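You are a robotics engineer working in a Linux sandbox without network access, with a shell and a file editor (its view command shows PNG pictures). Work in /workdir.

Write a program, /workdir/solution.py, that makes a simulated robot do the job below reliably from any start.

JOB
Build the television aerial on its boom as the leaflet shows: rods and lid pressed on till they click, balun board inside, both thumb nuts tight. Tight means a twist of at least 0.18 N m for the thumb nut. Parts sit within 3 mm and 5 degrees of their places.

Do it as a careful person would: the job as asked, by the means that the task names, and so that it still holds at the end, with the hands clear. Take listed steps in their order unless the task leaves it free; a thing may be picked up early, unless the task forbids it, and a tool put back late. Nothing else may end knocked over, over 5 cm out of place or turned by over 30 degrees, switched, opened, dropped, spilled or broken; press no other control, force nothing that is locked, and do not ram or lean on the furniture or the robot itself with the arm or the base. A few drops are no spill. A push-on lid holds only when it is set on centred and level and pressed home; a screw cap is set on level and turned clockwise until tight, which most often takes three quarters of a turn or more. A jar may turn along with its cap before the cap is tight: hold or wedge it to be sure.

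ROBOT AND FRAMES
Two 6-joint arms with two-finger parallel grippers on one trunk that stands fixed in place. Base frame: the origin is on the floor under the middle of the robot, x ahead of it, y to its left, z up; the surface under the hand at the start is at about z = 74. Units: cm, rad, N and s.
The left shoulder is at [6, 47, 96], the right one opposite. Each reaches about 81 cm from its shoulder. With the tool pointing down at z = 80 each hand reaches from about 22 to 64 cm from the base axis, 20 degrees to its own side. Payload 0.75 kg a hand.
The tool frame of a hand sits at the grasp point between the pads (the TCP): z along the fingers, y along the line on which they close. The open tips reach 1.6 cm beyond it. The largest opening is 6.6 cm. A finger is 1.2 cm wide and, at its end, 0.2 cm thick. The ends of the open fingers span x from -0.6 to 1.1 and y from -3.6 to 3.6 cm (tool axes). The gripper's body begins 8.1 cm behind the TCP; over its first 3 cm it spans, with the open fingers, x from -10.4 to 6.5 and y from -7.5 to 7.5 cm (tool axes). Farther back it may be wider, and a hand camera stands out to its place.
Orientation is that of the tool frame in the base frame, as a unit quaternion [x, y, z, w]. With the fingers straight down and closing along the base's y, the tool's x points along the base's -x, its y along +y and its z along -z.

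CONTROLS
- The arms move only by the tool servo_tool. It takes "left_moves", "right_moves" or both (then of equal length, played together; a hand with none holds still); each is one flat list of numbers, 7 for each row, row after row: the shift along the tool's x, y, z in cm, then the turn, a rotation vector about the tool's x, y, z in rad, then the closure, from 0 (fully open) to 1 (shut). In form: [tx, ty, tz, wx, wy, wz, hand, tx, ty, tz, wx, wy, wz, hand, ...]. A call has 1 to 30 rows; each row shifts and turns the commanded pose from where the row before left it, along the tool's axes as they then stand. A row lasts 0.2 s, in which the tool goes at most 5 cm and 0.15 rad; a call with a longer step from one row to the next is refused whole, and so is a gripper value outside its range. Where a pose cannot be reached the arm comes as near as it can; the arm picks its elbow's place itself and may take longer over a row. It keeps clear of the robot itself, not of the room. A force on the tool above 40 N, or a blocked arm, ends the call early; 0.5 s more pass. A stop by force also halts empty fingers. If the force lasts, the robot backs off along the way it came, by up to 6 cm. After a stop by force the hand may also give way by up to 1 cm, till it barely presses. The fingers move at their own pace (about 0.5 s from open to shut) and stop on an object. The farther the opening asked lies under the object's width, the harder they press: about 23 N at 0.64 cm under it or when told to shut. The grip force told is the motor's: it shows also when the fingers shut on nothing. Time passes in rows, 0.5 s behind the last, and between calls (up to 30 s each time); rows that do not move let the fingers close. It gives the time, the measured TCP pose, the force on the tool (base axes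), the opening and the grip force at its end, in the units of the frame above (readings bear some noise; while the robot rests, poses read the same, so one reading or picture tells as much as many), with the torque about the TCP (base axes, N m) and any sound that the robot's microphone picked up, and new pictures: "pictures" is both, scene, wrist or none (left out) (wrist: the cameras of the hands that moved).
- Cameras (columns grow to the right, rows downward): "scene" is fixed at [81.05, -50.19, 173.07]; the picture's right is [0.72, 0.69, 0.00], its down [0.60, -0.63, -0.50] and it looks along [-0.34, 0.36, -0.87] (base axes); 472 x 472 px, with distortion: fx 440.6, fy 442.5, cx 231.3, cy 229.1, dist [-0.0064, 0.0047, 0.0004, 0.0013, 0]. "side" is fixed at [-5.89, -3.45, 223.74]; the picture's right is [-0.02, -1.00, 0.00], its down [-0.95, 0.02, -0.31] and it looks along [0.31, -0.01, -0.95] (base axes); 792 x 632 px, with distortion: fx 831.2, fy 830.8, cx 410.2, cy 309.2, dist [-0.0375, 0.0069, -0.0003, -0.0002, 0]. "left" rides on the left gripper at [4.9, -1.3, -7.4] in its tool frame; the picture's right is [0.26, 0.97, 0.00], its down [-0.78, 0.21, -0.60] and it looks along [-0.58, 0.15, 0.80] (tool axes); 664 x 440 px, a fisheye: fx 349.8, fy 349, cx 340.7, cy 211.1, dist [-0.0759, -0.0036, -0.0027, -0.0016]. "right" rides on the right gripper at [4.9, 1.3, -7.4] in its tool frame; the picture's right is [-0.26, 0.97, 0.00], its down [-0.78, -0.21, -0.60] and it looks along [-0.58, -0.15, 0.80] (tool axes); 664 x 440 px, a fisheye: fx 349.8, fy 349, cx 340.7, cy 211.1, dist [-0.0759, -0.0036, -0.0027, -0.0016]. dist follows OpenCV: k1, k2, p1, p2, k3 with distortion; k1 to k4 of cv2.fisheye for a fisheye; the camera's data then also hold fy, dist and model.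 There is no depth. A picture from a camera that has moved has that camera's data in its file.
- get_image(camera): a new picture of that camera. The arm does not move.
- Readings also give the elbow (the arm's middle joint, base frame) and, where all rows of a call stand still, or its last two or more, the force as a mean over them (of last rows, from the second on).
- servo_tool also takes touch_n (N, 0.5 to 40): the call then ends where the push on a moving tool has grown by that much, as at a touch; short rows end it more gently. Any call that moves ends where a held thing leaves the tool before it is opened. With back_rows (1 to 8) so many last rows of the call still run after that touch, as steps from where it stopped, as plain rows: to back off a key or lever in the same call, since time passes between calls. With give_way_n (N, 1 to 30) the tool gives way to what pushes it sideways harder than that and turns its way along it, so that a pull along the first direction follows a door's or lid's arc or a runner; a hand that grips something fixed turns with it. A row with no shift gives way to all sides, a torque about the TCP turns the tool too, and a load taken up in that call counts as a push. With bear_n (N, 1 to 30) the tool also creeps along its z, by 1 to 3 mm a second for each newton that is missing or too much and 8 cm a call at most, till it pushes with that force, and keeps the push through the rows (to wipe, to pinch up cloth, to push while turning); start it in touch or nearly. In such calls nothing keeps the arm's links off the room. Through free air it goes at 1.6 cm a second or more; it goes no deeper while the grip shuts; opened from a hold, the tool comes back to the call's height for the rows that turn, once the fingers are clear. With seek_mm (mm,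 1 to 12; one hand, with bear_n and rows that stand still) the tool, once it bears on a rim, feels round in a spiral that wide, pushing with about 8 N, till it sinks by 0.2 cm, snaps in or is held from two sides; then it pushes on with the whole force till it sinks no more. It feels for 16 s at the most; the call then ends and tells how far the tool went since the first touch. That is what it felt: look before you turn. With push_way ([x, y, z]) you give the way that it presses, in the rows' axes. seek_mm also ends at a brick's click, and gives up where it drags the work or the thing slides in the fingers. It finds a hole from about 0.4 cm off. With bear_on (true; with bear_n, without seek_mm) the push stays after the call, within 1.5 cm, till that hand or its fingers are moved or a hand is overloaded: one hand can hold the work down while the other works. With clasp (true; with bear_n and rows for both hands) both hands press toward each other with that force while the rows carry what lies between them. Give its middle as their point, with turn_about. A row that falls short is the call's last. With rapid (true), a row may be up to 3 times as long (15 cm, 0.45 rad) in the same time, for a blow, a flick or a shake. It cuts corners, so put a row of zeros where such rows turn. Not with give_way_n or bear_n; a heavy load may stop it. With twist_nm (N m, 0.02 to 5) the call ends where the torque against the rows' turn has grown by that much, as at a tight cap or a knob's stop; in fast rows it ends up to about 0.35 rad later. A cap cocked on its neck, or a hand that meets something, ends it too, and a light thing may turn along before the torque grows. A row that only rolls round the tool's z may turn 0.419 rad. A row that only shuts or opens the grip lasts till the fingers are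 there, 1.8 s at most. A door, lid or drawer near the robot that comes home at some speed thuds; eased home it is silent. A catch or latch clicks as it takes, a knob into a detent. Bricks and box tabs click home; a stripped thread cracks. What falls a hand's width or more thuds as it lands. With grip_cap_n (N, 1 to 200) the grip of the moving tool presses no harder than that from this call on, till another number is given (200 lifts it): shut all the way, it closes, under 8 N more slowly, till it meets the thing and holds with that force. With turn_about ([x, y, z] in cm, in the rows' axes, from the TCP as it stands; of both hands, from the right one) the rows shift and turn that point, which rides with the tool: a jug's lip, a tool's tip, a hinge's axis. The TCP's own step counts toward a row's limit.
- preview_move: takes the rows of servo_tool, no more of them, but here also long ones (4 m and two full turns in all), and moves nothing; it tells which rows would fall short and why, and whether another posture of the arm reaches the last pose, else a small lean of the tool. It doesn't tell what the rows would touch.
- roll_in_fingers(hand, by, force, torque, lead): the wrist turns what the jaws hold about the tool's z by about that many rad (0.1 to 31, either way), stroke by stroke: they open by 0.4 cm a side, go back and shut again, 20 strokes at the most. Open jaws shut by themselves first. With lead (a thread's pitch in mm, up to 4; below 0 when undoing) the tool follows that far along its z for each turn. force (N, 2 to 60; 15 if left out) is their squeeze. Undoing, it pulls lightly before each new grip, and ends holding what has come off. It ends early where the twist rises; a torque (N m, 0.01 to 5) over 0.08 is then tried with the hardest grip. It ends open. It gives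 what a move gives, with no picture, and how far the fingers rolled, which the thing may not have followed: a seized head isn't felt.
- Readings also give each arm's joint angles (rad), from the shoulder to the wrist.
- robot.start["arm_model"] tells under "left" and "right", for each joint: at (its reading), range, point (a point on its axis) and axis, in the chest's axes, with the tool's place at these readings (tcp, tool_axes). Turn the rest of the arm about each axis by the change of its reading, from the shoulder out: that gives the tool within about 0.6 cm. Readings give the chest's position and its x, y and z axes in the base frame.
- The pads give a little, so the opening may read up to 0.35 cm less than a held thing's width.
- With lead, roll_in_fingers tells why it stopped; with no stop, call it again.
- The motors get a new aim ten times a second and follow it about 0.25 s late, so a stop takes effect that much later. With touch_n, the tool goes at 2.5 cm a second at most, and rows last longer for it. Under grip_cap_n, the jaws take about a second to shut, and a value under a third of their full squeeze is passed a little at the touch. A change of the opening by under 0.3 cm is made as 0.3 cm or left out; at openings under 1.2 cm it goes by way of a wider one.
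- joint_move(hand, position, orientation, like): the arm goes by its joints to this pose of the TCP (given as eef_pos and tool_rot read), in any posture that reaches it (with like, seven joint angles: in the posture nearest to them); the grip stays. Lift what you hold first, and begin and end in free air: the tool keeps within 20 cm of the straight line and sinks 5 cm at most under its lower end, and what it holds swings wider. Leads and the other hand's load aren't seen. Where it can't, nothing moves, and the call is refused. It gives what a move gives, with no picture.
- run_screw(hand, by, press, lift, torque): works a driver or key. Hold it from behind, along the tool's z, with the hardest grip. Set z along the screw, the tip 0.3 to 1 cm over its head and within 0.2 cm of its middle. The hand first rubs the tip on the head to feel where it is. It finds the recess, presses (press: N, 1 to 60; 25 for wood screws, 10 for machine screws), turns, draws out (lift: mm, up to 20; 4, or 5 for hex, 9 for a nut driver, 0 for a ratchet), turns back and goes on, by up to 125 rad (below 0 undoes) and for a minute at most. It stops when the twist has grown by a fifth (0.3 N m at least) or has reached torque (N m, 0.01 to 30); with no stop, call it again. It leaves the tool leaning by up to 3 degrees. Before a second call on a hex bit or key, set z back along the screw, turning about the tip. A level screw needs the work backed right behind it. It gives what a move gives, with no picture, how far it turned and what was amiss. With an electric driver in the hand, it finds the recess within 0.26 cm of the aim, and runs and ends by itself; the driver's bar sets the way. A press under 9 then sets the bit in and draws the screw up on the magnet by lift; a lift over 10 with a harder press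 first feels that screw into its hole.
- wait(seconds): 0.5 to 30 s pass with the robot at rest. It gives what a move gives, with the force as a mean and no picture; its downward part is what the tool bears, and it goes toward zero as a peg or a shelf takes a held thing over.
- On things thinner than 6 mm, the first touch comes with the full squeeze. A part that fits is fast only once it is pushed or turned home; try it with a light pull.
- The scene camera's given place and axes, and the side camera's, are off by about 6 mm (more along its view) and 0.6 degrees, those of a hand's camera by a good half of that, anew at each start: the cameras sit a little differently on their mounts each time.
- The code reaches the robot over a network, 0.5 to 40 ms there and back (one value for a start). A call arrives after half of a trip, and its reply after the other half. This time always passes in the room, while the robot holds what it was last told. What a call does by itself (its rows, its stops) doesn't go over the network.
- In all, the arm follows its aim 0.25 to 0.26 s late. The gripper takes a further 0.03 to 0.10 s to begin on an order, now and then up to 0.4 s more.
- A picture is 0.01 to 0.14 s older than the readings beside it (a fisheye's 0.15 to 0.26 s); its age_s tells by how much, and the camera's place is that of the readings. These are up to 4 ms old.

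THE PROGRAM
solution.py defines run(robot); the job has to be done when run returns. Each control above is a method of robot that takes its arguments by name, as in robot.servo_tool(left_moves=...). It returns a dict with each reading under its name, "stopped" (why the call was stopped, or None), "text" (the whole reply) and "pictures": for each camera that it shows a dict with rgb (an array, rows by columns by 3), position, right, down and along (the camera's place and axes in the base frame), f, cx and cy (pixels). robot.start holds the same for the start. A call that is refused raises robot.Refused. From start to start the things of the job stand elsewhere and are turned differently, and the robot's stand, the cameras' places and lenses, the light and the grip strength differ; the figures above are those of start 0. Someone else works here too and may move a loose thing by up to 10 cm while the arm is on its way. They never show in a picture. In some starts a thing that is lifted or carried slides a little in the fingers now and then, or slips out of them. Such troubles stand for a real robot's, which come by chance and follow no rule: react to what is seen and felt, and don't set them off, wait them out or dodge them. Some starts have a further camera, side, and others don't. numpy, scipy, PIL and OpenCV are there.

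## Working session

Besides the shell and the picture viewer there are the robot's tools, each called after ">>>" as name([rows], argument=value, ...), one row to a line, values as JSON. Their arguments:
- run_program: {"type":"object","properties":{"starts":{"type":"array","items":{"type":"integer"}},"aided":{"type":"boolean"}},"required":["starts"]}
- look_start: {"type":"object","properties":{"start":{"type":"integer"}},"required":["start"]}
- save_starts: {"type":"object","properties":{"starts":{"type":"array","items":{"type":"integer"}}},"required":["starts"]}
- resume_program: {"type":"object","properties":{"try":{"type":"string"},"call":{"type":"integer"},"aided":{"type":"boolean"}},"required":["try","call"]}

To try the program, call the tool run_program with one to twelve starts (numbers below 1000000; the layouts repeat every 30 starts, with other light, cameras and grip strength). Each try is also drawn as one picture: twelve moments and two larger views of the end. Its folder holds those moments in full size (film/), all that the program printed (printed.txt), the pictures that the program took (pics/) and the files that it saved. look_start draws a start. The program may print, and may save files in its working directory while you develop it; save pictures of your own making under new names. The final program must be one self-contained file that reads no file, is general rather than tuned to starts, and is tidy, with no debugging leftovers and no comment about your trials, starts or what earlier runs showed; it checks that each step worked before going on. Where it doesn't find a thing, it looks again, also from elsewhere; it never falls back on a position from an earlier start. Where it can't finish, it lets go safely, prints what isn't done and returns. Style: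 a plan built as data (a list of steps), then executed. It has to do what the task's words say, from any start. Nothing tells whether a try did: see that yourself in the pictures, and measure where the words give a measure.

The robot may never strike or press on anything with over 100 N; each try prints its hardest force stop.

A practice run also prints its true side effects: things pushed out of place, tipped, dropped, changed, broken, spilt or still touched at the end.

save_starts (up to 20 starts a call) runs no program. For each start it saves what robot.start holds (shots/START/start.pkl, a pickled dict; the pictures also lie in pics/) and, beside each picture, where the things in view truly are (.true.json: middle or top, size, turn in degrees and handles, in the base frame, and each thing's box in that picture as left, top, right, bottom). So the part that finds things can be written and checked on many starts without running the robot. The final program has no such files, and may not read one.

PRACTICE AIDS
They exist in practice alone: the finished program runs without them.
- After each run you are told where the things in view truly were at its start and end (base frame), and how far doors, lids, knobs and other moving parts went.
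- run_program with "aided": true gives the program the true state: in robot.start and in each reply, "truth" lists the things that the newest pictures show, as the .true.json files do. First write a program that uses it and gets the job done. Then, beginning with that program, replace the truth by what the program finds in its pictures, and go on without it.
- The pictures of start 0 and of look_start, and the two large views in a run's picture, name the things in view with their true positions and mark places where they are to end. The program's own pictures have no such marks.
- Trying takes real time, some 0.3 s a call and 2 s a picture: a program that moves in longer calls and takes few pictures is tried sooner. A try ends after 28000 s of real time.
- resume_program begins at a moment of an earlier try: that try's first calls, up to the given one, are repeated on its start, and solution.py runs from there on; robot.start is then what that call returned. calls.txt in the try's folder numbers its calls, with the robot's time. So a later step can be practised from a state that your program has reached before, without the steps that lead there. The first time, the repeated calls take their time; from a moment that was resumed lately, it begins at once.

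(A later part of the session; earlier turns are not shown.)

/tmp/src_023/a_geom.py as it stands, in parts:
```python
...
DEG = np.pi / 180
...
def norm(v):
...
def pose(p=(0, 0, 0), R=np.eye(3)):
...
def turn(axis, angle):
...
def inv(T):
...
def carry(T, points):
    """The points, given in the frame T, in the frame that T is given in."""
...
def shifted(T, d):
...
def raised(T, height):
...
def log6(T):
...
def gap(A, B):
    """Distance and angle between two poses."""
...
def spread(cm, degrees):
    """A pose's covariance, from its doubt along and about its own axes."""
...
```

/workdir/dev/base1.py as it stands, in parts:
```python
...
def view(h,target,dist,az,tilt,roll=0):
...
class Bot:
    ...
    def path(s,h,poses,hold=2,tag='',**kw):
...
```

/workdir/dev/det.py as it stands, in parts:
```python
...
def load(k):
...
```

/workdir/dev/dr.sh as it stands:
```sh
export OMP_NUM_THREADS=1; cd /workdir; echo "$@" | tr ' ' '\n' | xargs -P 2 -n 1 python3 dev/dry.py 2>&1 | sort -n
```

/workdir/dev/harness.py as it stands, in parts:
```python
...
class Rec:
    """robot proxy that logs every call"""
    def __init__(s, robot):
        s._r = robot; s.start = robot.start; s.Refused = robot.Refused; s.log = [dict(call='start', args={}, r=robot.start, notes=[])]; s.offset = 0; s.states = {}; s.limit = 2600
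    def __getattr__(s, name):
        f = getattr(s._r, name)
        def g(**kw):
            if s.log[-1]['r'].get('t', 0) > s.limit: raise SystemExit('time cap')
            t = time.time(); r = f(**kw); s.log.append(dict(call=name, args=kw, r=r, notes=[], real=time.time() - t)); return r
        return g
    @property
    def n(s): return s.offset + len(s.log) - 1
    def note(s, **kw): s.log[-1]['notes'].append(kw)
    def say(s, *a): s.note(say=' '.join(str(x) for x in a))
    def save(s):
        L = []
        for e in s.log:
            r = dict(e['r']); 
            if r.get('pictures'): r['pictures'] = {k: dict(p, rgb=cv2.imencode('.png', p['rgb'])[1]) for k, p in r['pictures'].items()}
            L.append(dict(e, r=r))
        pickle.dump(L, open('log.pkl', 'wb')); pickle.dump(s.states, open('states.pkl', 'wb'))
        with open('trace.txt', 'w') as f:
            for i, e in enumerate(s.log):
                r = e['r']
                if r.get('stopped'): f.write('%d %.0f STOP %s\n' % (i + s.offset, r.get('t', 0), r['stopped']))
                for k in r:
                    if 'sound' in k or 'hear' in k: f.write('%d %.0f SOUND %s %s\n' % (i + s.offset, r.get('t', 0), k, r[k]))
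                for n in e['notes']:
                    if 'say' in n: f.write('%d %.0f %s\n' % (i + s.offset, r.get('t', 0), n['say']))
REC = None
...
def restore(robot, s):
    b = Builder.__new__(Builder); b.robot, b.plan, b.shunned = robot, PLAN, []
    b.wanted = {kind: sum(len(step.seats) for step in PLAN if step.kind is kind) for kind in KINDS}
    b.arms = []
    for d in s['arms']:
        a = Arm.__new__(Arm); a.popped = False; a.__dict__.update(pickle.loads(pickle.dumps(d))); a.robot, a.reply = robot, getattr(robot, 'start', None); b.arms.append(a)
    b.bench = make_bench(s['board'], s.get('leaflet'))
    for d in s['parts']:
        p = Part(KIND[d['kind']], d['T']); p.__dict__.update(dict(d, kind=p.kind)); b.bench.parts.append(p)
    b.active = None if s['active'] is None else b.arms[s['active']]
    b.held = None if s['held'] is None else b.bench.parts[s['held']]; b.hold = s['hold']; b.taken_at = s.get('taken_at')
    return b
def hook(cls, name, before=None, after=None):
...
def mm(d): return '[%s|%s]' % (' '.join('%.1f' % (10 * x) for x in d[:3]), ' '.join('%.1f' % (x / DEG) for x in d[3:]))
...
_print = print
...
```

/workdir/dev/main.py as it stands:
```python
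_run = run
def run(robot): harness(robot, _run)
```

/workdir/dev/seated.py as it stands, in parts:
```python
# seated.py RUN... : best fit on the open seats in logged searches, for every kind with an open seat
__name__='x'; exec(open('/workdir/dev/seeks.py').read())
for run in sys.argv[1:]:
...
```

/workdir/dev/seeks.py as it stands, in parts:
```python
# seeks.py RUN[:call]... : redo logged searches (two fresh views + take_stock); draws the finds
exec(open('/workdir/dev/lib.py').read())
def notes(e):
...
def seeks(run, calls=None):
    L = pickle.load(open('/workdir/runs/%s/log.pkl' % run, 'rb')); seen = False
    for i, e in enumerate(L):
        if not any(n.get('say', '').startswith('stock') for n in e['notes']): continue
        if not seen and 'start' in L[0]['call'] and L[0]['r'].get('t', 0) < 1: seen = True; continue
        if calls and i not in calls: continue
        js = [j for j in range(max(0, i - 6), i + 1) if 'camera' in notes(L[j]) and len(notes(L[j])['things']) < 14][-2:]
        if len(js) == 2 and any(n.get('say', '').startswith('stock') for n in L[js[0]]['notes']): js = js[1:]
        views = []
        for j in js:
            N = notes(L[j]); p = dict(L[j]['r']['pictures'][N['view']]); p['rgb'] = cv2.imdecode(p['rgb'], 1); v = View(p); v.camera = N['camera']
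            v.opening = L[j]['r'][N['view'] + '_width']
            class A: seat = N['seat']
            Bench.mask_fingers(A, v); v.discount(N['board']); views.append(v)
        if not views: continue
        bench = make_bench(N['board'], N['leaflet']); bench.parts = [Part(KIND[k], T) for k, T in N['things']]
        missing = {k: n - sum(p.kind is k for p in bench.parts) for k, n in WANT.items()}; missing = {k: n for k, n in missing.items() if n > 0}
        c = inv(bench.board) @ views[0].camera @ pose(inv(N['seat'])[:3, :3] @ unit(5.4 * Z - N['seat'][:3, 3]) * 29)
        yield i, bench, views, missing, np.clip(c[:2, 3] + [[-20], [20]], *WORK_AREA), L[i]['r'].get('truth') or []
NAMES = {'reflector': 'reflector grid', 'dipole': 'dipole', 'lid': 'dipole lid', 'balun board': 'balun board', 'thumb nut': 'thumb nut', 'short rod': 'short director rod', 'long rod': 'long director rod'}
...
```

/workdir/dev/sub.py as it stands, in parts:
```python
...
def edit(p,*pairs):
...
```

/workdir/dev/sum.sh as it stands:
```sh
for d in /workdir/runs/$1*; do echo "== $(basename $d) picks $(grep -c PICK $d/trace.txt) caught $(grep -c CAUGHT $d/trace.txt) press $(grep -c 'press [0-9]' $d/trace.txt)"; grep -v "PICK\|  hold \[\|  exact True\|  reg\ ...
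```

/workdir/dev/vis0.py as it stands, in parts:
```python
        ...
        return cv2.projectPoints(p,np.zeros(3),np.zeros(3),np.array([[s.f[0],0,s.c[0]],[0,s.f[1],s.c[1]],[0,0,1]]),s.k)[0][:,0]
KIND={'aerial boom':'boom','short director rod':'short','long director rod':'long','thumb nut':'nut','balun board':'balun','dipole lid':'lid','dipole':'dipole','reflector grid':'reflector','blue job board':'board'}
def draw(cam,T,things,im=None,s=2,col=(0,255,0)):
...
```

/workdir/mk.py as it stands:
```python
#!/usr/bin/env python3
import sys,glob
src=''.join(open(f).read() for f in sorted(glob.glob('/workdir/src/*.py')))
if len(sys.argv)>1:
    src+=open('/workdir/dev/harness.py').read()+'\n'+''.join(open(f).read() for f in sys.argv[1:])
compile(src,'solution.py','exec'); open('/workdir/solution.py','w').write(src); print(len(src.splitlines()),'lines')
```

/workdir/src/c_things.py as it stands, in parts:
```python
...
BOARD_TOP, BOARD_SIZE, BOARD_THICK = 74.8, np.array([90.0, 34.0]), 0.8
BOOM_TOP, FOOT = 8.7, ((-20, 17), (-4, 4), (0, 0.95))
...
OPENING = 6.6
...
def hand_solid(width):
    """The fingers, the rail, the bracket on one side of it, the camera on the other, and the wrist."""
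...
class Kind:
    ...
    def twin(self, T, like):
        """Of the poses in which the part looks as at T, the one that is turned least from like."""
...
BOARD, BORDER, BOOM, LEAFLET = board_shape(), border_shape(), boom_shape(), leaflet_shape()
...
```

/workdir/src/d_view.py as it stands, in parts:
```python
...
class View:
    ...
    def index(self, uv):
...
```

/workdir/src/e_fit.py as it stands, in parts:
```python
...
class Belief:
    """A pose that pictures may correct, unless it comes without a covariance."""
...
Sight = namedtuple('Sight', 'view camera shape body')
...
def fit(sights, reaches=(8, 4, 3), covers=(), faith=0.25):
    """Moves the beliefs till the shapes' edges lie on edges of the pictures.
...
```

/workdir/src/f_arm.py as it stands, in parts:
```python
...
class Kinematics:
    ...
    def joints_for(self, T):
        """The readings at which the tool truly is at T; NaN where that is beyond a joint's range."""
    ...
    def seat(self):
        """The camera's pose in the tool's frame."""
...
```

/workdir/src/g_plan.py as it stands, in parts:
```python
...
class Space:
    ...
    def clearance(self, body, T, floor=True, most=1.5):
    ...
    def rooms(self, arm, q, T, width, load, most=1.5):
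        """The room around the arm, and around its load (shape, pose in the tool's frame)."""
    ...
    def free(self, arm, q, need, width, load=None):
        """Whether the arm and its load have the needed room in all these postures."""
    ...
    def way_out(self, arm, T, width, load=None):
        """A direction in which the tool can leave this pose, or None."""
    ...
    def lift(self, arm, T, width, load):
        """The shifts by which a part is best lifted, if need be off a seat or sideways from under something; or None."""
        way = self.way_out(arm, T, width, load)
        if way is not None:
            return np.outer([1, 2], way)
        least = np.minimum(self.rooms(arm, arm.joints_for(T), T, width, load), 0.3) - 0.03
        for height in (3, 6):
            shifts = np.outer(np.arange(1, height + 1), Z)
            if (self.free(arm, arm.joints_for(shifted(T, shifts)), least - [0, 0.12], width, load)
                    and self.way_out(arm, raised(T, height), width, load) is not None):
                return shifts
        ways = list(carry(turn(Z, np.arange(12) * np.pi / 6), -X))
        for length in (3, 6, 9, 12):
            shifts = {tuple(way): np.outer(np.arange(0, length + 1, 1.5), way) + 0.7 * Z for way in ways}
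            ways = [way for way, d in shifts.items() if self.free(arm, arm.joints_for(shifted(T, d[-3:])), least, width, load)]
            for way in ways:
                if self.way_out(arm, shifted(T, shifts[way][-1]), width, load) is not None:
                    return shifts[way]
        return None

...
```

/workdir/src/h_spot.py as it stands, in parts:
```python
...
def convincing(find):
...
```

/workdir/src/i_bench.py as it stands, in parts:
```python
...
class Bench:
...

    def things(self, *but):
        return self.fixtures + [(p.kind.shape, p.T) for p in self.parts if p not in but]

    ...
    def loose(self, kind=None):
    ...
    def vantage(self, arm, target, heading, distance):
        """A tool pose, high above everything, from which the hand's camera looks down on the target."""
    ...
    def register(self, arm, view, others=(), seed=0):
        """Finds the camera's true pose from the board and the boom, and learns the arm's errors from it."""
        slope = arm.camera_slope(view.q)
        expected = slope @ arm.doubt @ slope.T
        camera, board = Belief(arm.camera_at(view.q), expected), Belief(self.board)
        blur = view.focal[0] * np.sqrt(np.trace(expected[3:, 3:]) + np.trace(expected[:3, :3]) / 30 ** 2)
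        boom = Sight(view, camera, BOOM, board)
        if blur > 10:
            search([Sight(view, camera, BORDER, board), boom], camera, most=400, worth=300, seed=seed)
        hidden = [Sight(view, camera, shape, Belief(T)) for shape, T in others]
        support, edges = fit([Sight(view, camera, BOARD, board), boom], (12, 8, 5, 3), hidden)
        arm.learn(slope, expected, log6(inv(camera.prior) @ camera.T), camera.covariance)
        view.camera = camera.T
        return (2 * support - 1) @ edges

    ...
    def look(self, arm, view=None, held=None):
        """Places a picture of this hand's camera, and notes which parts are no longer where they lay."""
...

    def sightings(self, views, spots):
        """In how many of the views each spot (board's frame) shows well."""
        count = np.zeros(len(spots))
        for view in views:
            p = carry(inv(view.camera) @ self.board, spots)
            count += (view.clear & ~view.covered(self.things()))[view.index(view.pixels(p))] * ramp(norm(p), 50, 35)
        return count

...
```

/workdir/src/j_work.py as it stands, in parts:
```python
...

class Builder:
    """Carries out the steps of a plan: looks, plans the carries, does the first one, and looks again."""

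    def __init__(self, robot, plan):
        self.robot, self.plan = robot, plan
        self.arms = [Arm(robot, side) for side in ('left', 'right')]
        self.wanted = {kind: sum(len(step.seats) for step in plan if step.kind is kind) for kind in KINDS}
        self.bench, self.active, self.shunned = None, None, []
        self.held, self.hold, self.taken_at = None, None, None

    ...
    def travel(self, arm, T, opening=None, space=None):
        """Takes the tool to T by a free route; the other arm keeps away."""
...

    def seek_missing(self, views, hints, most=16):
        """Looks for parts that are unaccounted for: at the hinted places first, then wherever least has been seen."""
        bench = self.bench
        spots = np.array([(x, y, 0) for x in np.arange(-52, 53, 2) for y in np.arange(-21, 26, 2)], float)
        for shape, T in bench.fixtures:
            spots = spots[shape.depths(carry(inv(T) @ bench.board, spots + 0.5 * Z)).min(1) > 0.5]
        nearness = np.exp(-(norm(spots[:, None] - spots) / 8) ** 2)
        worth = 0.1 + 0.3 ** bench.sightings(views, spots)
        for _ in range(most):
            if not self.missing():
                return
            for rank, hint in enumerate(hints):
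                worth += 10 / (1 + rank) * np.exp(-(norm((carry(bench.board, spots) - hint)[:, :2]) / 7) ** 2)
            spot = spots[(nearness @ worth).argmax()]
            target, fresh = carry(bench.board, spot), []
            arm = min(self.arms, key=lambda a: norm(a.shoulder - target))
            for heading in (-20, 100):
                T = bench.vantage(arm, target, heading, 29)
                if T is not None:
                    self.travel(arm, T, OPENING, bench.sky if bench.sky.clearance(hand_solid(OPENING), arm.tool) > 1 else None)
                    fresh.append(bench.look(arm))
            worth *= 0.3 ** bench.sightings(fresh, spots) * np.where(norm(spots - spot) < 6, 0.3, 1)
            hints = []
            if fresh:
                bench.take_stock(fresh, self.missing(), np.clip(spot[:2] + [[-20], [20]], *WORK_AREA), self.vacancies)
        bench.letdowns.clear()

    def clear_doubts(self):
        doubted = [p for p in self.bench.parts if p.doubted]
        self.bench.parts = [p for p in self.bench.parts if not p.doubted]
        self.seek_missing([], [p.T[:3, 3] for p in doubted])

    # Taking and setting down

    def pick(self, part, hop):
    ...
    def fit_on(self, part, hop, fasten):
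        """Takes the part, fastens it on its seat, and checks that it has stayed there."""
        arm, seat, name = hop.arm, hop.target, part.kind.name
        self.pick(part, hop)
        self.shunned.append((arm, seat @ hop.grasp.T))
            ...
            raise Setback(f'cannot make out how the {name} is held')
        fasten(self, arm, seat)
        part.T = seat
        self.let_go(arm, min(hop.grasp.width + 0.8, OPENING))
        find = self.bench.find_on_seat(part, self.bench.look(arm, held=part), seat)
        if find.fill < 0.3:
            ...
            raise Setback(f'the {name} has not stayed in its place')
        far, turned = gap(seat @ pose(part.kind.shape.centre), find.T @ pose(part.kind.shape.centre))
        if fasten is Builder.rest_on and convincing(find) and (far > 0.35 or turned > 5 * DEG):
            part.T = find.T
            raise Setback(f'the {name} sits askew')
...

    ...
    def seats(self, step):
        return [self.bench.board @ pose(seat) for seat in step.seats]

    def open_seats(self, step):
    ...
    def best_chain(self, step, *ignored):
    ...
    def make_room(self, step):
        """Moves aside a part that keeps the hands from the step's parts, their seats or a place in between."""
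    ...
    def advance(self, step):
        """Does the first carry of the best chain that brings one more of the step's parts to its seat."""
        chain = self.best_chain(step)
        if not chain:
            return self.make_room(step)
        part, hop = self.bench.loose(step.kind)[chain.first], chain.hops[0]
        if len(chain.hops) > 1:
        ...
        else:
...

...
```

```bash
cd /workdir && cat > /tmp/e4.py <<'EOF'
import sys; sys.path.append('/workdir/dev')
from sub import edit
edit('g',
(('''        way = self.way_out(arm, T, width, load)
        if way is not None:
            return np.outer([1, 2], way)
''','''        ways = list(carry(turn(Z'''),
'''        way, least = self.way_out(arm, T, width, load), np.minimum(self.rooms(arm, arm.joints_for(T), T, width, load), 0.3) - 0.03
        for height in (3, 6) if way is None or carry(T @ load[1], load[0].middle)[2] > BOARD_TOP + BOOM_TOP - 2 else ():
            shifts = np.outer(np.arange(1, height + 1), Z)
            if (self.free(arm, arm.joints_for(shifted(T, shifts)), least - [0, 0.12], width, load)
                    and self.way_out(arm, raised(T, height), width, load) is not None):
                return shifts
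        if way is not None:
            return np.outer([1, 2], way)
'''),
('''"""The shifts by which a part is best lifted, if need be off a seat or sideways from under something; or None."""''',
 '''"""The shifts by which a part is best lifted, or None: straight up off the boom, sideways from under something."""'''),
)
edit('i',
('''    def things(self, *but):''','''    @property
    def boom(self):
        return self.fixtures[0][1]

    def things(self, *but):'''),
('''        boom = Sight(view, camera, BOOM, board)
''','''        boom = Sight(view, camera, BOOM, Belief(self.boom))
'''),
('''    def sightings(self, views, spots):''','''    def find_boom(self, views):
        """Corrects the pose of the boom, whose stand may have been dragged over the board, and of all that it carries."""
        cameras, outcomes = [Belief(view.camera, spread(0.4, 0.8)) for view in views], []
        hidden = [Sight(v, c, shape, Belief(T)) for v, c in zip(views, cameras) for shape, T in self.things()[1:]]
        for aside in (0, -0.5, 0.5, -1.2, 1.2):
            boom = Belief(self.boom, spread([0.5, 1, 0.01], [0.05, 0.05, 2]))
            boom.T = self.boom @ pose(aside * Y)
            for camera in cameras:
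                camera.T = camera.prior
            sights = [Sight(v, c, *thing) for v, c in zip(views, cameras) for thing in ((BOOM, boom), (BOARD, Belief(self.board)))]
            support, edges = fit(sights, (12, 8, 5, 3, 3), hidden)
            outcomes.append(((2 * support - 1) @ edges, boom.T))
        move = max(outcomes, key=lambda outcome: outcome[0])[1] @ inv(self.boom)
        ends = carry(self.boom, np.outer([-25, 25], X))
        if norm(carry(move, ends) - ends).max() > 0.15:
            self.fixtures[0] = BOOM, move @ self.boom
            for part in self.parts:
                part.T = move @ part.T if part.fitted else part.T

    def sightings(self, views, spots):'''),
)
edit('j',
('''self.bench, self.active, self.shunned = None, None, []''','''self.bench, self.active, self.snag, self.shunned = None, None, None, []'''),
('''    def seek_missing(self, views''','''    def inspect(self, target):
        """Views of a spot from two sides, by the nearer arm."""
        bench, views = self.bench, []
        arm = min(self.arms, key=lambda a: norm(a.shoulder - target))
        for heading in (-20, 100):
            T = bench.vantage(arm, target, heading, 29)
            if T is not None:
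                self.travel(arm, T, OPENING, bench.sky if bench.sky.clearance(hand_solid(OPENING), arm.tool) > 1 else None)
                views.append(bench.look(arm))
        return views

    def seek_missing(self, views'''),
(('''            target, fresh = carry(bench.board, spot), []''','''            worth *= 0.3 ** bench.sightings(fresh'''),
'''            fresh = self.inspect(carry(bench.board, spot))
'''),
('''    def clear_doubts(self):
''','''    def clear_doubts(self):
        """Finds the boom anew where a fitting has failed, and the parts that are not where they lay."""
        if self.snag is not None:
            self.snag, views = None, self.inspect(self.snag[:3, 3] * [1, 1, 0] + BOARD_TOP * Z)
            if views:
                self.bench.find_boom(views)
'''),
('''        fasten(self, arm, seat)
        part.T = seat
''','''        self.snag = seat
        fasten(self, arm, seat)
        part.T, self.snag = seat, None
'''),
('''return [self.bench.board @ pose(seat) for seat in step.seats]''','''return [self.bench.boom @ pose(seat) for seat in step.seats]'''),
('''        chain = self.best_chain(step)
        if not chain:
            return self.make_room(step)
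''','''        for part, seat in itertools.product(self.bench.loose(step.kind), self.open_seats(step)):
            if step.fasten is Builder.rest_on and offset(step.kind, part.T, seat) < 0.6:
                part.T, part.fitted = seat, True
                return
        chain = self.best_chain(step)
        if not chain:
            return self.make_room(step)
'''),
(('''        far, turned = gap(seat @ pose(part.kind.shape.centre), find.T''','''            part.T = find.T'''),
'''        if fasten is Builder.rest_on and convincing(find) and offset(part.kind, find.T, seat) > 1:
'''),
('''class Builder:
''','''def misfit(kind, T, seat):
    """How far a part at T is off its seat; up to 1 is within what a picture can tell."""
    far, turned = gap(seat @ pose(kind.shape.centre), kind.twin(T, seat) @ pose(kind.shape.centre))
    return max(far / 0.35, turned / (5 * DEG))


class Builder:
'''),
('''offset(step.kind, part.T, seat) < 0.6''','''misfit(step.kind, part.T, seat) < 0.6'''),
('''offset(part.kind, find.T, seat) > 1''','''misfit(part.kind, find.T, seat) > 1'''),
)
EOF
python3 /tmp/e4.py; sed -i "s/b.robot, b.plan, b.shunned = robot, PLAN, \[\]/b.robot, b.plan, b.shunned, b.snag = robot, PLAN, [], None/" dev/harness.py
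cat >> dev/harness.py <<'EOF'
hook(Bench, 'find_boom', lambda bench, views: bench.boom, lambda r, c, bench, views: REC.say('BOOM', mm(log6(inv(c) @ bench.boom))))
EOF
cat > dev/boom.py <<'EOF'
__name__='x'; exec(open('/workdir/dev/seeks.py').read().replace("        yield i,", "        for p in bench.parts: p.fitted = p.T[2,3] > 77.9 and abs(carry(inv(bench.board), p.T[:3,3])[1]) < .3\n        yield i,"))
import inspect
src=open('/workdir/src/i_bench.py').read(); a=src.index('    def find_boom'); b=src.index('    def sightings')
import textwrap; exec(textwrap.dedent(src[a:b]).replace('> 0.15','> 0'))
for run in sys.argv[1:]:
    for n,(i, bench, views, missing, patch, tr) in enumerate(seeks(run)):
        if n>7: break
        t=time.time(); find_boom(bench,views); B=inv(bench.board)@bench.boom
        tb=[x for x in tr if x['name'] in ('aerial boom','dipole')]
        _print(run,i,'%.1fs'%(time.time()-t),'at',patch.mean(0).round(),(10*(carry(B,np.outer([-25,12.5,25],X))-np.outer([-25,12.5,25],X))[:,:2]).round(1).tolist(),[x['centre'][:2] for x in tb],flush=True)
EOF
export OMP_NUM_THREADS=1; (python3 dev/boom.py 033_start141 033_start148 032_start133 > /tmp/s1.txt 2>&1 & python3 dev/boom.py 030_start118 028_start82 027_start53 027_start60 032_start128 > /tmp/s2.txt 2>&1; wait); cat /tmp/s1.txt /tmp/s2.txt
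```

```text
033_start141 66 0.6s at [18.  1.] [[-0.7, -0.5], [-0.7, -0.4], [-0.7, -0.3]] [[46.0, -16.6], [46.0, -2.5]]
033_start141 107 0.6s at [ 8. -7.] [[0.4, 0.4], [0.4, 0.5], [0.4, 0.6]] [[46.0, -16.5], [46.0, -2.5]]
033_start141 140 0.6s at [20. -1.] [[-0.8, 0.4], [-0.8, 0.2], [-0.8, 0.2]] [[46.0, -16.5], [46.0, -2.5]]
033_start141 145 0.3s at [-36.   7.] [[0.4, 0.4], [0.4, 0.5], [0.4, 0.6]] [[46.0, -16.5], [46.0, -2.5]]
033_start141 150 0.3s at [39. -8.] [[-1.6, -1.4], [-1.6, 0.4], [-1.6, 1.0]] [[46.0, -16.5]]
033_start141 154 0.4s at [ 2. -7.] [[-0.5, 0.4], [-0.5, 0.4], [-0.5, 0.4]] [[46.0, -16.5], [46.0, -2.5]]
033_start141 679 0.4s at [18.  1.] [[0.4, 0.6], [0.4, -4.6], [0.4, -6.3]] [[45.6, -16.5], [45.8, -2.5]]
033_start141 736 0.4s at [17.  5.] [[0.2, -0.5], [0.1, -4.8], [0.1, -6.2]] [[45.6, -16.5], [45.8, -2.5]]
033_start148 70 0.4s at [18.  1.] [[-0.6, -0.7], [-0.6, -0.4], [-0.6, -0.3]] [[46.0, -11.7], [46.0, 2.5]]
033_start148 133 0.5s at [20. -1.] [[-0.3, 0.3], [-0.3, 0.1], [-0.3, 0.1]] [[46.0, -11.5], [46.0, 2.5]]
033_start148 242 0.5s at [18. -1.] [[0.5, 0.3], [0.5, -0.5], [0.5, -0.7]] [[46.0, -11.6], [46.0, 2.5]]
033_start148 246 0.4s at [18.  1.] [[0.2, -0.1], [0.2, -0.9], [0.2, -1.2]] [[46.0, -11.6], [46.0, 2.5]]
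033_start148 250 0.6s at [18.  1.] [[0.2, -0.2], [0.2, -0.9], [0.2, -1.1]] [[46.0, -11.6], [46.0, 2.5]]
033_start148 304 0.4s at [18. -0.] [[0.4, 0.4], [0.4, -0.4], [0.4, -0.6]] [[46.0, -11.6], [46.0, 2.5]]
033_start148 336 0.3s at [36.  1.] [[-0.3, -0.5], [-0.3, -0.4], [-0.3, -0.4]] [[46.0, -11.6], [46.0, 2.5]]
033_start148 383 0.3s at [38. -9.] [[-1.9, -1.6], [-1.9, 0.2], [-1.9, 0.8]] [[46.0, -11.6]]
032_start133 370 0.4s at [-34.   7.] [[0.4, -0.0], [0.4, 0.7], [0.4, 0.9]] [[48.1, 26.6], [46.0, -7.5]]
032_start133 386 0.3s at [-32.   3.] [[0.3, -0.0], [0.3, -0.3], [0.3, -0.5]] [[48.2, 26.6], [46.0, -7.5]]
032_start133 400 0.3s at [-32.   3.] [[0.4, -0.0], [0.4, -0.3], [0.4, -0.5]] [[48.2, 26.6], [46.0, -7.5]]
032_start133 447 0.4s at [16.  5.] [[-0.6, -2.0], [-0.6, -1.2], [-0.6, -1.0]] [[46.0, -20.9], [46.0, -7.5]]
032_start133 568 0.5s at [ 8. -5.] [[-0.2, 1.7], [-0.2, 0.8], [-0.2, 0.6]] [[46.0, -21.6], [46.0, -7.5]]
032_start133 648 0.4s at [16.  5.] [[-0.3, -1.5], [-0.3, -0.7], [-0.3, -0.4]] [[46.0, -21.6], [46.0, -7.5]]
032_start133 688 0.4s at [22.  1.] [[-0.3, 9.5], [-0.4, 0.4], [-0.4, -2.6]] [[46.0, -21.6], [46.0, -7.5]]
032_start133 692 0.3s at [24. -1.] [[-0.6, 10.1], [-0.8, 0.3], [-0.8, -3.0]] [[46.0, -21.6], [46.0, -7.5]]
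030_start118 38 0.4s at [-39.  -9.] [[0.7, 1.0], [0.7, -0.3], [0.7, -0.8]] [[59.2, 40.2]]
030_start118 81 0.4s at [-20.  -6.] [[0.3, 0.8], [0.3, 1.2], [0.3, 1.4]] [[35.4, -7.9], [46.0, 2.5]]
030_start118 224 0.4s at [37.  3.] [[-1.4, 0.4], [-1.4, 0.0], [-1.4, -0.1]] [[35.4, -7.9], [46.0, 2.5]]
030_start118 601 0.6s at [ 6. -8.] [[-0.2, 0.1], [-0.2, 0.5], [-0.2, 0.6]] [[46.1, -11.6], [46.0, 2.5]]
028_start82 285 0.4s at [ 2. -8.] [[0.5, 0.4], [0.5, 0.6], [0.5, 0.6]] [[60.0, 29.9], [46.0, -7.5]]
028_start82 291 0.4s at [-2. 11.] [[-1.0, -0.8], [-1.0, -0.8], [-1.0, -0.8]] [[60.0, 29.9], [46.0, -7.5]]
028_start82 619 0.4s at [26.  3.] [[-1.1, 0.4], [-1.1, -0.1], [-1.1, -0.3]] [[46.0, -21.6], [46.0, -7.5]]
028_start82 636 0.5s at [28.  4.] [[-0.7, 0.6], [-0.7, -0.1], [-0.7, -0.3]] [[46.0, -21.6], [46.0, -7.5]]
027_start53 41 0.6s at [-2.  9.] [[0.3, -0.8], [0.3, -0.6], [0.3, -0.5]] [[50.5, 36.9], [46.0, 2.5]]
027_start53 361 0.7s at [ 4. 10.] [[-1.1, -0.3], [-1.1, -0.4], [-1.1, -0.4]] [[50.5, 36.9], [46.0, 2.5]]
027_start53 368 0.7s at [ 4. 10.] [[-0.8, -0.5], [-0.8, -0.4], [-0.8, -0.3]] [[50.5, 36.9], [46.0, 2.5]]
027_start53 375 0.7s at [ 4. 10.] [[-1.4, -0.5], [-1.4, -0.4], [-1.4, -0.3]] [[50.5, 36.9], [46.0, 2.5]]
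027_start60 226 0.3s at [34.  5.] [[-0.7, -0.5], [-0.7, -0.1], [-0.7, 0.1]] [[55.0, 36.2], [46.0, -2.5]]
027_start60 231 0.3s at [-36.   3.] [[1.2, -0.3], [1.2, -0.4], [1.2, -0.5]] [[55.0, 36.2], [46.0, -2.5]]
027_start60 236 0.3s at [ 0. 10.] [[-0.1, -0.4], [-0.1, -0.5], [-0.1, -0.5]] [[55.0, 36.2], [46.0, -2.5]]
027_start60 240 0.3s at [39. -8.] [[-1.5, 1.2], [-1.5, 1.3], [-1.5, 1.4]] [[55.0, 36.2]]
027_start60 245 0.3s at [-40.  -9.] [[1.4, 1.6], [1.4, -1.2], [1.4, -2.1]] [[55.0, 36.2]]
027_start60 249 0.3s at [-16.   9.] [[0.1, -0.7], [0.1, -0.8], [0.1, -0.9]] [[55.0, 36.2], [46.0, -2.5]]
027_start60 490 0.5s at [-4. -8.] [[1.2, 0.7], [1.2, 0.4], [1.2, 0.3]] [[46.1, -16.5], [46.0, -2.5]]
032_start128 79 0.5s at [-24.   1.] [[0.7, 0.3], [0.7, 0.4], [0.7, 0.5]] [[55.6, 36.7], [46.0, -2.5]]
032_start128 248 0.6s at [ 6. -5.] [[0.4, 1.5], [0.4, 1.2], [0.4, 1.1]] [[55.6, 36.7], [46.0, -2.5]]
032_start128 289 0.6s at [10. -8.] [[1.0, 0.6], [1.0, 0.6], [1.0, 0.6]] [[55.6, 36.7], [46.0, -2.5]]
032_start128 472 0.4s at [18. -1.] [[-0.6, -0.3], [-0.6, -0.5], [-0.6, -0.6]] [[46.0, -16.6], [46.0, -2.5]]
032_start128 477 0.3s at [-36.   7.] [[0.6, 0.0], [0.6, 2.1], [0.6, 2.8]] [[46.0, -16.6], [46.0, -2.5]]
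032_start128 482 0.4s at [ 4. -6.] [[0.3, 0.7], [0.3, 0.6], [0.3, 0.6]] [[46.0, -16.6], [46.0, -2.5]]
032_start128 486 0.3s at [40. -8.] [[-1.9, 0.7], [-1.9, 1.1], [-1.9, 1.2]] [[46.0, -16.6]]
032_start128 491 0.3s at [-39.  -8.] [[1.9, 1.5], [1.9, 0.4], [1.9, 0.0]] [[46.0, -16.6]]
```

```bash
cd /workdir && cat > /tmp/e5.py <<'EOF'
import sys; sys.path.append('/workdir/dev')
from sub import edit
edit('i',
('''    def find_boom(self, views):
        """Corrects the pose of the boom, whose stand may have been dragged over the board, and of all that it carries."""''',
'''    def find_boom(self, views, spot):
        """Corrects the pose of the boom and of all that it carries, where its stand has been dragged off at this spot."""'''),
('''        ends = carry(self.boom, np.outer([-25, 25], X))
        if norm(carry(move, ends) - ends).max() > 0.15:
''','''        if norm(carry(move, spot) - spot) > 0.18:
'''))
edit('j',
(('''        """Finds the boom anew where''','''    # Taking and setting down'''),
'''        """Finds anew the parts that are not where they lay, and the boom where a fitting has failed."""
        doubted = [p for p in self.bench.parts if p.doubted]
        self.bench.parts = [p for p in self.bench.parts if not p.doubted]
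        self.seek_missing([], [p.T[:3, 3] for p in doubted])
        snag, self.snag = self.snag, None
        if snag is not None and (views := self.inspect(snag)):
            self.bench.find_boom(views, snag)

'''),
('''        self.snag = seat
''','''        self.snag = np.r_[seat[:2, 3], BOARD_TOP]
'''))
EOF
python3 /tmp/e5.py; sed -i "s/lambda bench, views: bench.boom, lambda r, c, bench, views:/lambda bench, views, spot: bench.boom, lambda r, c, bench, views, spot:/" dev/harness.py
export OMP_NUM_THREADS=1; sed -i 's/^hook(Builder,.pick.); _p=Builder.pick/Bench.find_boom=lambda *a:None\n&/' dev/dry.py; timeout 570 sh dev/dr.sh 0 1 2 6 7 11 2>&1 | cut -c1-300; python3 -m pyflakes --version
```

```text
0 sim 1002 cpu 114 35 lL11 lR11m sL45 sL00* sR45 sL00* sR45 sL00* sR00 sR45 sL00* lR22* lR45 lR11* BRINK6/0 lL45 BRINK8/0 lL11* lR00 lR54 lR33* dL54 dR33 dR63* tL11 tL45 tR00* bL11 bR00* lL11 lR00* rR00* tR11 tR54 tR00* []
1 sim 947 cpu 132 30 lL33m tR54 sL54 sL00* sR45 sL00* sL54 sL00* sR45 sL00* lL00* lR00 lR54 lR11* lL00 lR54 lR33* lR44m lR54 lR44* dL44 dR00* tR00* bL11 bR00* lL00 lR00* rR00* tR54 tR00* []
2 sim 981 cpu 145 32 lL54 lL11 sL45 sL00* sR54 sL00* sR00 sL54 sL00* sL00 sL45 sL00* lL00* lR11* lL45 lL11* lR11 lR54 lR33* dL22 dR00* tR00 tL45 tL11 tR00* bL11 bR00* lL11 lR00* rR00* tR55 tR00* []
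6 sim 1004 cpu 112 33 lL11m sR00 sL11* sL54 sL00* sR45 sL00* sR00 sL54 sL11* lL54 lR11* lL44m lL22* lR11 lR45 lR33* lR33 lR54 lR44* dL00 dL44 dR00* tR00* bL22 bL11 bR00* lL22 lR00* rR00* tR00 tR54 tR00* []
7 sim 986 cpu 117 33 lR44m BRINK6/3 sL36 sL00* sL54 sL11* sR45 sL11* sR00 sL45 sL22* lR11* lL55m lR11* lR00 lR54 lR22* lR00 lR54 lR44* dL54 dR63* tR11 tR54 tR00* bL11 bR00* lL11 lR11* rR00* tR00 tR54 tR00* []
11 sim 1005 cpu 156 37 tR11 lL11 sL54 sL00* sR45 sL11* sR45 sL00* sL00 BRINK4/3 sL54 sL00* lL54 lL00* lR36 lR11* lR00 lR54 lR33* lR11ms-12 lR54 lL00* dL22 dR00* BRINK7/3 tL45 tR00* bL11 bR00* lL00 lR00* rR00* tR22 BRINK6/3 tL36 BRINK6/3 tR00* []
python3.13: No module named pyflakes
```

```bash
cd /workdir && ./mk.py dev/main.py && rm -rf old/src_034 && cp -r src old/src_034
```

```text
2468 lines
```

>>> run_program(starts=[1000,1001,1002,1003,1004,1005,1006,1007,1008,1009], aided=false)

```text
start 1000: the simulator could not run this start; take another

start 1001: the simulator could not run this start; take another

start 1002: the simulator could not run this start; take another

start 1003: the simulator could not run this start; take another

start 1004: the simulator could not run this start; take another

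start 1005: the simulator could not run this start; take another

start 1006: the simulator could not run this start; take another

start 1007: the program ran to its end; ended at 1595 s after 726 calls; force stops 0; side effects: none; picture: runs/034_start1007/film.png
truly, at the start (base frame, cm): dipole middle [50.5, 31.9, 76.2], turned -90.0 degrees; balun board middle [35.7, 41.4, 75.9], turned 95.0 degrees; reflector grid middle [49.0, -37.3, 80.2], turned -90.0 degrees; short director rod middle [29.8, 14.9, 75.7], turned 43.0 degrees; short director rod middle [38.0, -6.1, 75.7], turned 164.0 degrees; short director rod middle [31.6, -26.5, 75.7], turned -111.0 degrees; short director rod middle [29.0, -45.9, 75.7], turned -144.0 degrees; long director rod middle [59.7, 17.5, 76.3], turned 0.0 degrees; long director rod middle [59.7, -0.5, 76.3], turned 0.0 degrees; long director rod middle [58.0, -22.2, 75.7], turned 3.0 degrees; long director rod middle [53.5, -48.2, 75.6], turned -77.0 degrees; dipole lid middle [33.2, 30.0, 76.1], turned -95.0 degrees; thumb nut middle [40.4, -44.5, 76.1], turned -93.0 degrees; thumb nut middle [36.8, -17.9, 76.1], turned -19.0 degrees; aerial boom middle [46.0, -2.5, 80.0], turned -90.0 degrees; blue job board middle [46.0, -2.5, 74.4], turned -90.0 degrees
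truly, at the end (base frame, cm): dipole middle [45.9, -16.7, 83.7], turned -90.0 degrees; balun board middle [46.0, -15.0, 85.2], turned 90.0 degrees; reflector grid middle [45.9, -26.0, 83.5], turned -90.0 degrees; short director rod middle [46.1, 23.0, 83.9], turned 90.0 degrees; short director rod middle [46.0, 9.2, 83.9], turned 90.0 degrees; short director rod middle [46.0, 18.4, 83.9], turned 90.0 degrees; short director rod middle [46.0, 13.8, 83.9], turned 90.0 degrees; long director rod middle [46.0, 4.6, 83.9], turned 90.0 degrees; long director rod middle [46.0, 0.0, 83.9], turned 90.0 degrees; long director rod middle [46.0, -9.2, 83.9], turned 90.0 degrees; long director rod middle [46.0, -4.6, 83.9], turned 90.0 degrees; dipole lid middle [45.9, -15.1, 85.7], turned -90.0 degrees; thumb nut middle [45.9, -28.2, 85.8], turned 83.0 degrees; thumb nut middle [45.9, -19.5, 85.8], turned 50.0 degrees

start 1008: the simulator could not run this start; take another

start 1009: the program ran to its end; ended at 1573 s after 718 calls; force stops 0; side effects: none; picture: runs/034_start1009/film.png
truly, at the start (base frame, cm): dipole middle [50.5, 21.9, 76.2], turned -90.0 degrees; balun board middle [51.8, 30.8, 75.9], turned 170.0 degrees; reflector grid middle [49.0, -47.3, 80.2], turned -90.0 degrees; short director rod middle [30.4, 26.4, 75.7], turned 29.0 degrees; short director rod middle [36.8, -11.4, 75.7], turned -158.0 degrees; short director rod middle [29.5, -26.1, 75.7], turned 104.0 degrees; short director rod middle [29.3, -55.8, 75.7], turned 91.0 degrees; long director rod middle [64.2, 14.2, 75.5], turned 0.0 degrees; long director rod middle [57.4, -4.7, 75.7], turned 18.0 degrees; long director rod middle [55.4, -25.3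, 75.7], turned 172.0 degrees; long director rod middle [54.0, -53.0, 76.3], turned 90.0 degrees; dipole lid middle [41.6, 32.9, 76.1], turned -102.0 degrees; thumb nut middle [36.7, -55.3, 76.1], turned 106.0 degrees; thumb nut middle [41.7, -59.0, 75.5], turned -115.0 degrees; grey remote control middle [60.0, 63.4, 74.9], turned -86.0 degrees; brown mailer right inner wall middle [55.8, 73.8, 74.1], turned to 0.0 degrees (shut 90.0, open 0.0)
truly, at the end (base frame, cm): dipole middle [46.0, -26.7, 83.7], turned -90.0 degrees; balun board middle [46.1, -25.0, 85.2], turned -90.0 degrees; reflector grid middle [46.1, -36.0, 83.5], turned -90.0 degrees; short director rod middle [46.0, 13.0, 83.9], turned 90.0 degrees; short director rod middle [46.0, 8.4, 83.9], turned 90.0 degrees; short director rod middle [46.0, 3.8, 83.9], turned 90.0 degrees; short director rod middle [46.0, -0.8, 83.9], turned 90.0 degrees; long director rod middle [46.0, -10.0, 83.9], turned 90.0 degrees; long director rod middle [46.0, -14.6, 83.9], turned 90.0 degrees; long director rod middle [46.0, -5.4, 83.9], turned 90.0 degrees; long director rod middle [46.0, -19.2, 83.9], turned 90.0 degrees; dipole lid middle [46.0, -25.1, 85.7], turned -90.0 degrees; thumb nut middle [46.0, -38.2, 85.8], turned 87.0 degrees; thumb nut middle [46.0, -29.5, 85.8], turned 68.0 degrees
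truly, parts that move: brown mailer right inner wall turns from 90 (shut) to 0 (open) degrees: 0 at the start, 0 to 0 on the way, 0 at the end
```

```bash
cd /workdir; ls -la --time-style=full-iso runs/034* | head -80; sh dev/sum.sh 034 30; free -m; nproc; df -h /workdir /tmp | cat; du -sh runs
```

```text
runs/034_start1000:
total 148
drwxr-xr-x  4 agent agent   4096 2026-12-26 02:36:15.692969655 +0000 .
drwxr-xr-x 97 agent agent   4096 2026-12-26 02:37:08.416967287 +0000 ..
drwxr-xr-x  2 agent agent   4096 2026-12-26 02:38:34.188963435 +0000 .link
drwxr-xr-x  2 agent agent   4096 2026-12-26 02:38:07.674174155 +0000 pics
-rw-r--r--  1 agent agent      0 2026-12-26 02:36:15.654602491 +0000 printed.txt
-rw-r--r--  1 agent agent 131810 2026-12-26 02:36:15.125898696 +0000 solution.py

runs/034_start1001:
total 148
drwxr-xr-x  4 agent agent   4096 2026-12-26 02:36:47.332968234 +0000 .
drwxr-xr-x 97 agent agent   4096 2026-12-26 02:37:08.416967287 +0000 ..
drwxr-xr-x  2 agent agent   4096 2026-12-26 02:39:20.744961345 +0000 .link
drwxr-xr-x  2 agent agent   4096 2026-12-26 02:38:39.899755817 +0000 pics
-rw-r--r--  1 agent agent      0 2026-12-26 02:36:47.284600578 +0000 printed.txt
-rw-r--r--  1 agent agent 131810 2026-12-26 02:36:46.714882904 +0000 solution.py

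runs/034_start1002:
total 148
drwxr-xr-x  4 agent agent   4096 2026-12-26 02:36:43.388968411 +0000 .
drwxr-xr-x 97 agent agent   4096 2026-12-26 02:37:08.416967287 +0000 ..
drwxr-xr-x  2 agent agent   4096 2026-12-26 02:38:58.560962341 +0000 .link
drwxr-xr-x  2 agent agent   4096 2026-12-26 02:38:34.034793593 +0000 pics
-rw-r--r--  1 agent agent      0 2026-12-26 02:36:43.341350770 +0000 printed.txt
-rw-r--r--  1 agent agent 131810 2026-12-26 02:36:42.780060410 +0000 solution.py

runs/034_start1003:
total 148
drwxr-xr-x  4 agent agent   4096 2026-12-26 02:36:15.476969665 +0000 .
drwxr-xr-x 97 agent agent   4096 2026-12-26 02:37:08.416967287 +0000 ..
drwxr-xr-x  2 agent agent   4096 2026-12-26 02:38:41.338950439 +0000 .link
drwxr-xr-x  2 agent agent   4096 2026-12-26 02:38:11.135762454 +0000 pics
-rw-r--r--  1 agent agent      0 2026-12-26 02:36:15.447589790 +0000 printed.txt
-rw-r--r--  1 agent agent 131810 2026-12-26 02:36:14.913475092 +0000 solution.py

runs/034_start1004:
total 148
drwxr-xr-x  4 agent agent   4096 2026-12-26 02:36:15.228969676 +0000 .
drwxr-xr-x 97 agent agent   4096 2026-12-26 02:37:08.416967287 +0000 ..
drwxr-xr-x  2 agent agent   4096 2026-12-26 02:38:41.352963114 +0000 .link
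drwxr-xr-x  2 agent agent   4096 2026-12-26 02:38:13.338226815 +0000 pics
-rw-r--r--  1 agent agent      0 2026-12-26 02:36:15.184969678 +0000 printed.txt
-rw-r--r--  1 agent agent 131810 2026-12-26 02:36:14.656969702 +0000 solution.py

runs/034_start1005:
total 148
drwxr-xr-x  4 agent agent   4096 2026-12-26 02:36:16.116969636 +0000 .
drwxr-xr-x 97 agent agent   4096 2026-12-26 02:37:08.416967287 +0000 ..
drwxr-xr-x  2 agent agent   4096 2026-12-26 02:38:42.152963078 +0000 .link
drwxr-xr-x  2 agent agent   4096 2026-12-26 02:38:12.771500323 +0000 pics
-rw-r--r--  1 agent agent      0 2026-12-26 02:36:16.065639494 +0000 printed.txt
-rw-r--r--  1 agent agent 131810 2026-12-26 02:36:15.516661515 +0000 solution.py

runs/034_start1006:
total 148
drwxr-xr-x  4 agent agent   4096 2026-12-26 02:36:44.640968355 +0000 .
drwxr-xr-x 97 agent agent   4096 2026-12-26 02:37:08.416967287 +0000 ..
drwxr-xr-x  2 agent agent   4096 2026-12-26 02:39:08.752961883 +0000 .link
drwxr-xr-x  2 agent agent   4096 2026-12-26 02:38:36.772979326 +0000 pics
-rw-r--r--  1 agent agent      0 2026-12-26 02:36:44.599865418 +0000 printed.txt
-rw-r--r--  1 agent agent 131810 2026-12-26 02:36:44.077697633 +0000 solution.py

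runs/034_start1007:
total 38280
drwxr-xr-x  4 agent agent     4096 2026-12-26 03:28:37.160828575 +0000 .
drwxr-xr-x 97 agent agent     4096 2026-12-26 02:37:08.416967287 +0000 ..
-rw-r--r--  1 agent agent    16847 1970-01-01 00:00:00.000000000 +0000 calls.txt
drwxr-xr-x  2 agent agent     4096 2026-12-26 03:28:37.100828578 +0000 film
-rw-r--r--  1 agent agent  1119092 1970-01-01 00:00:00.000000000 +0000 film.png
-rw-r--r--  1 agent agent 36604852 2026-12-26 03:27:27.428831707 +0000 log.pkl
drwxr-xr-x  2 agent agent    12288 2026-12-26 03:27:18.092832126 +0000 pics
-rw-r--r--  1 agent agent        0 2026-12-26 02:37:07.368967334 +0000 printed.txt
-rw-r--r--  1 agent agent   131810 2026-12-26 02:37:06.733616961 +0000 solution.py
-rw-r--r--  1 agent agent  1270432 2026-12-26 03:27:27.444831706 +0000 states.pkl
-rw-r--r--  1 agent agent    12390 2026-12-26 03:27:27.449118508 +0000 trace.txt

runs/034_start1008:
total 148
drwxr-xr-x  4 agent agent   4096 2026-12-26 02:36:44.992968339 +0000 .
== 034_start1000 picks  caught  press 
== 034_start1001 picks  caught  press 
== 034_start1002 picks  caught  press 
== 034_start1003 picks  caught  press 
== 034_start1004 picks  caught  press 
== 034_start1005 picks  caught  press 
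== 034_start1006 picks  caught  press 
== 034_start1007 picks 32 caught 0 press 25
209 503 press on the four short rods: the short rod has slid too far in the fingers
271 646   exact False [0.0 0.0 0.0|0.0 0.0 0.0] sup 0.01 fill 0.00 n 127
271 646 press on the four long rods: the long rod is not where it lay
275 660 stock 14
518 1182 STOP stopped in row 14 (right hand): the torque grew by the amount asked; the commanded pose is now the measured one
528 1193 twists True 0.07 [-0.02 -0.04  0.09  0.13  0.18  0.22  0.26  0.32]
705 1567 STOP stopped in row 16 (right hand): the torque grew by the amount asked; the commanded pose is now the measured one
722 1585 twists True 0.07 [0.24 0.28 0.24 0.26 0.19 0.24 0.3  0.33]
== 034_start1008 picks  caught  press 
== 034_start1009 picks 33 caught 0 press 25
135 336 press on the four short rods: the short rod has slid too far in the fingers
321 718 press on the four long rods: the long rod has slid too far in the fingers
513 1150 STOP stopped in row 19 (right hand): the torque grew by the amount asked; the commanded pose is now the measured one
529 1168 twists True 0.08 [0.09 0.15 0.14 0.19 0.26 0.23 0.34 0.35]
704 1552 STOP stopped in row 16 (right hand): the torque grew by the amount asked; the commanded pose is now the measured one
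714 1563 twists True 0.06 [ 0.02  0.02 -0.    0.13  0.19  0.26  0.29  0.33]
               total        used        free      shared  buff/cache   available
Mem:            3984         382        3562          13         269        3601
Swap:              0           0           0
2
Filesystem      Size  Used Avail Use% Mounted on
/dev/vda        252G  7.4G   74G   9% /
/dev/vda        252G  7.4G   74G   9% /
5.5G	runsgrep: /workdir/runs/034_start1000/trace.txt: No such file or directory
grep: /workdir/runs/034_start1000/trace.txt: No such file or directory
grep: /workdir/runs/034_start1000/trace.txt: No such file or directory
grep: /workdir/runs/034_start1000/trace.txt: No such file or directory
grep: /workdir/runs/034_start1001/trace.txt: No such file or directory
grep: /workdir/runs/034_start1001/trace.txt: No such file or directory
grep: /workdir/runs/034_start1001/trace.txt: No such file or directory
grep: /workdir/runs/034_start1001/trace.txt: No such file or directory
grep: /workdir/runs/034_start1002/trace.txt: No such file or directory
grep: /workdir/runs/034_start1002/trace.txt: No such file or directory
grep: /workdir/runs/034_start1002/trace.txt: No such file or directory
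grep: /workdir/runs/034_start1002/trace.txt: No such file or directory
grep: /workdir/runs/034_start1003/trace.txt: No such file or directory
grep: /workdir/runs/034_start1003/trace.txt: No such file or directory
grep: /workdir/runs/034_start1003/trace.txt: No such file or directory
grep: /workdir/runs/034_start1003/trace.txt: No such file or directory
grep: /workdir/runs/034_start1004/trace.txt: No such file or directory
grep: /workdir/runs/034_start1004/trace.txt: No such file or directory
grep: /workdir/runs/034_start1004/trace.txt: No such file or directory
grep: /workdir/runs/034_start1004/trace.txt: No such file or directory
grep: /workdir/runs/034_start1005/trace.txt: No such file or directory
grep: /workdir/runs/034_start1005/trace.txt: No such file or directory
grep: /workdir/runs/034_start1005/trace.txt: No such file or directory
grep: /workdir/runs/034_start1005/trace.txt: No such file or directory
grep: /workdir/runs/034_start1006/trace.txt: No such file or directory
grep: /workdir/runs/034_start1006/trace.txt: No such file or directory
grep: /workdir/runs/034_start1006/trace.txt: No such file or directory
grep: /workdir/runs/034_start1006/trace.txt: No such file or directory
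grep: /workdir/runs/034_start1008/trace.txt: No such file or directory
grep: /workdir/runs/034_start1008/trace.txt: No such file or directory
grep: /workdir/runs/034_start1008/trace.txt: No such file or directory
grep: /workdir/runs/034_start1008/trace.txt: No such file or directory
```

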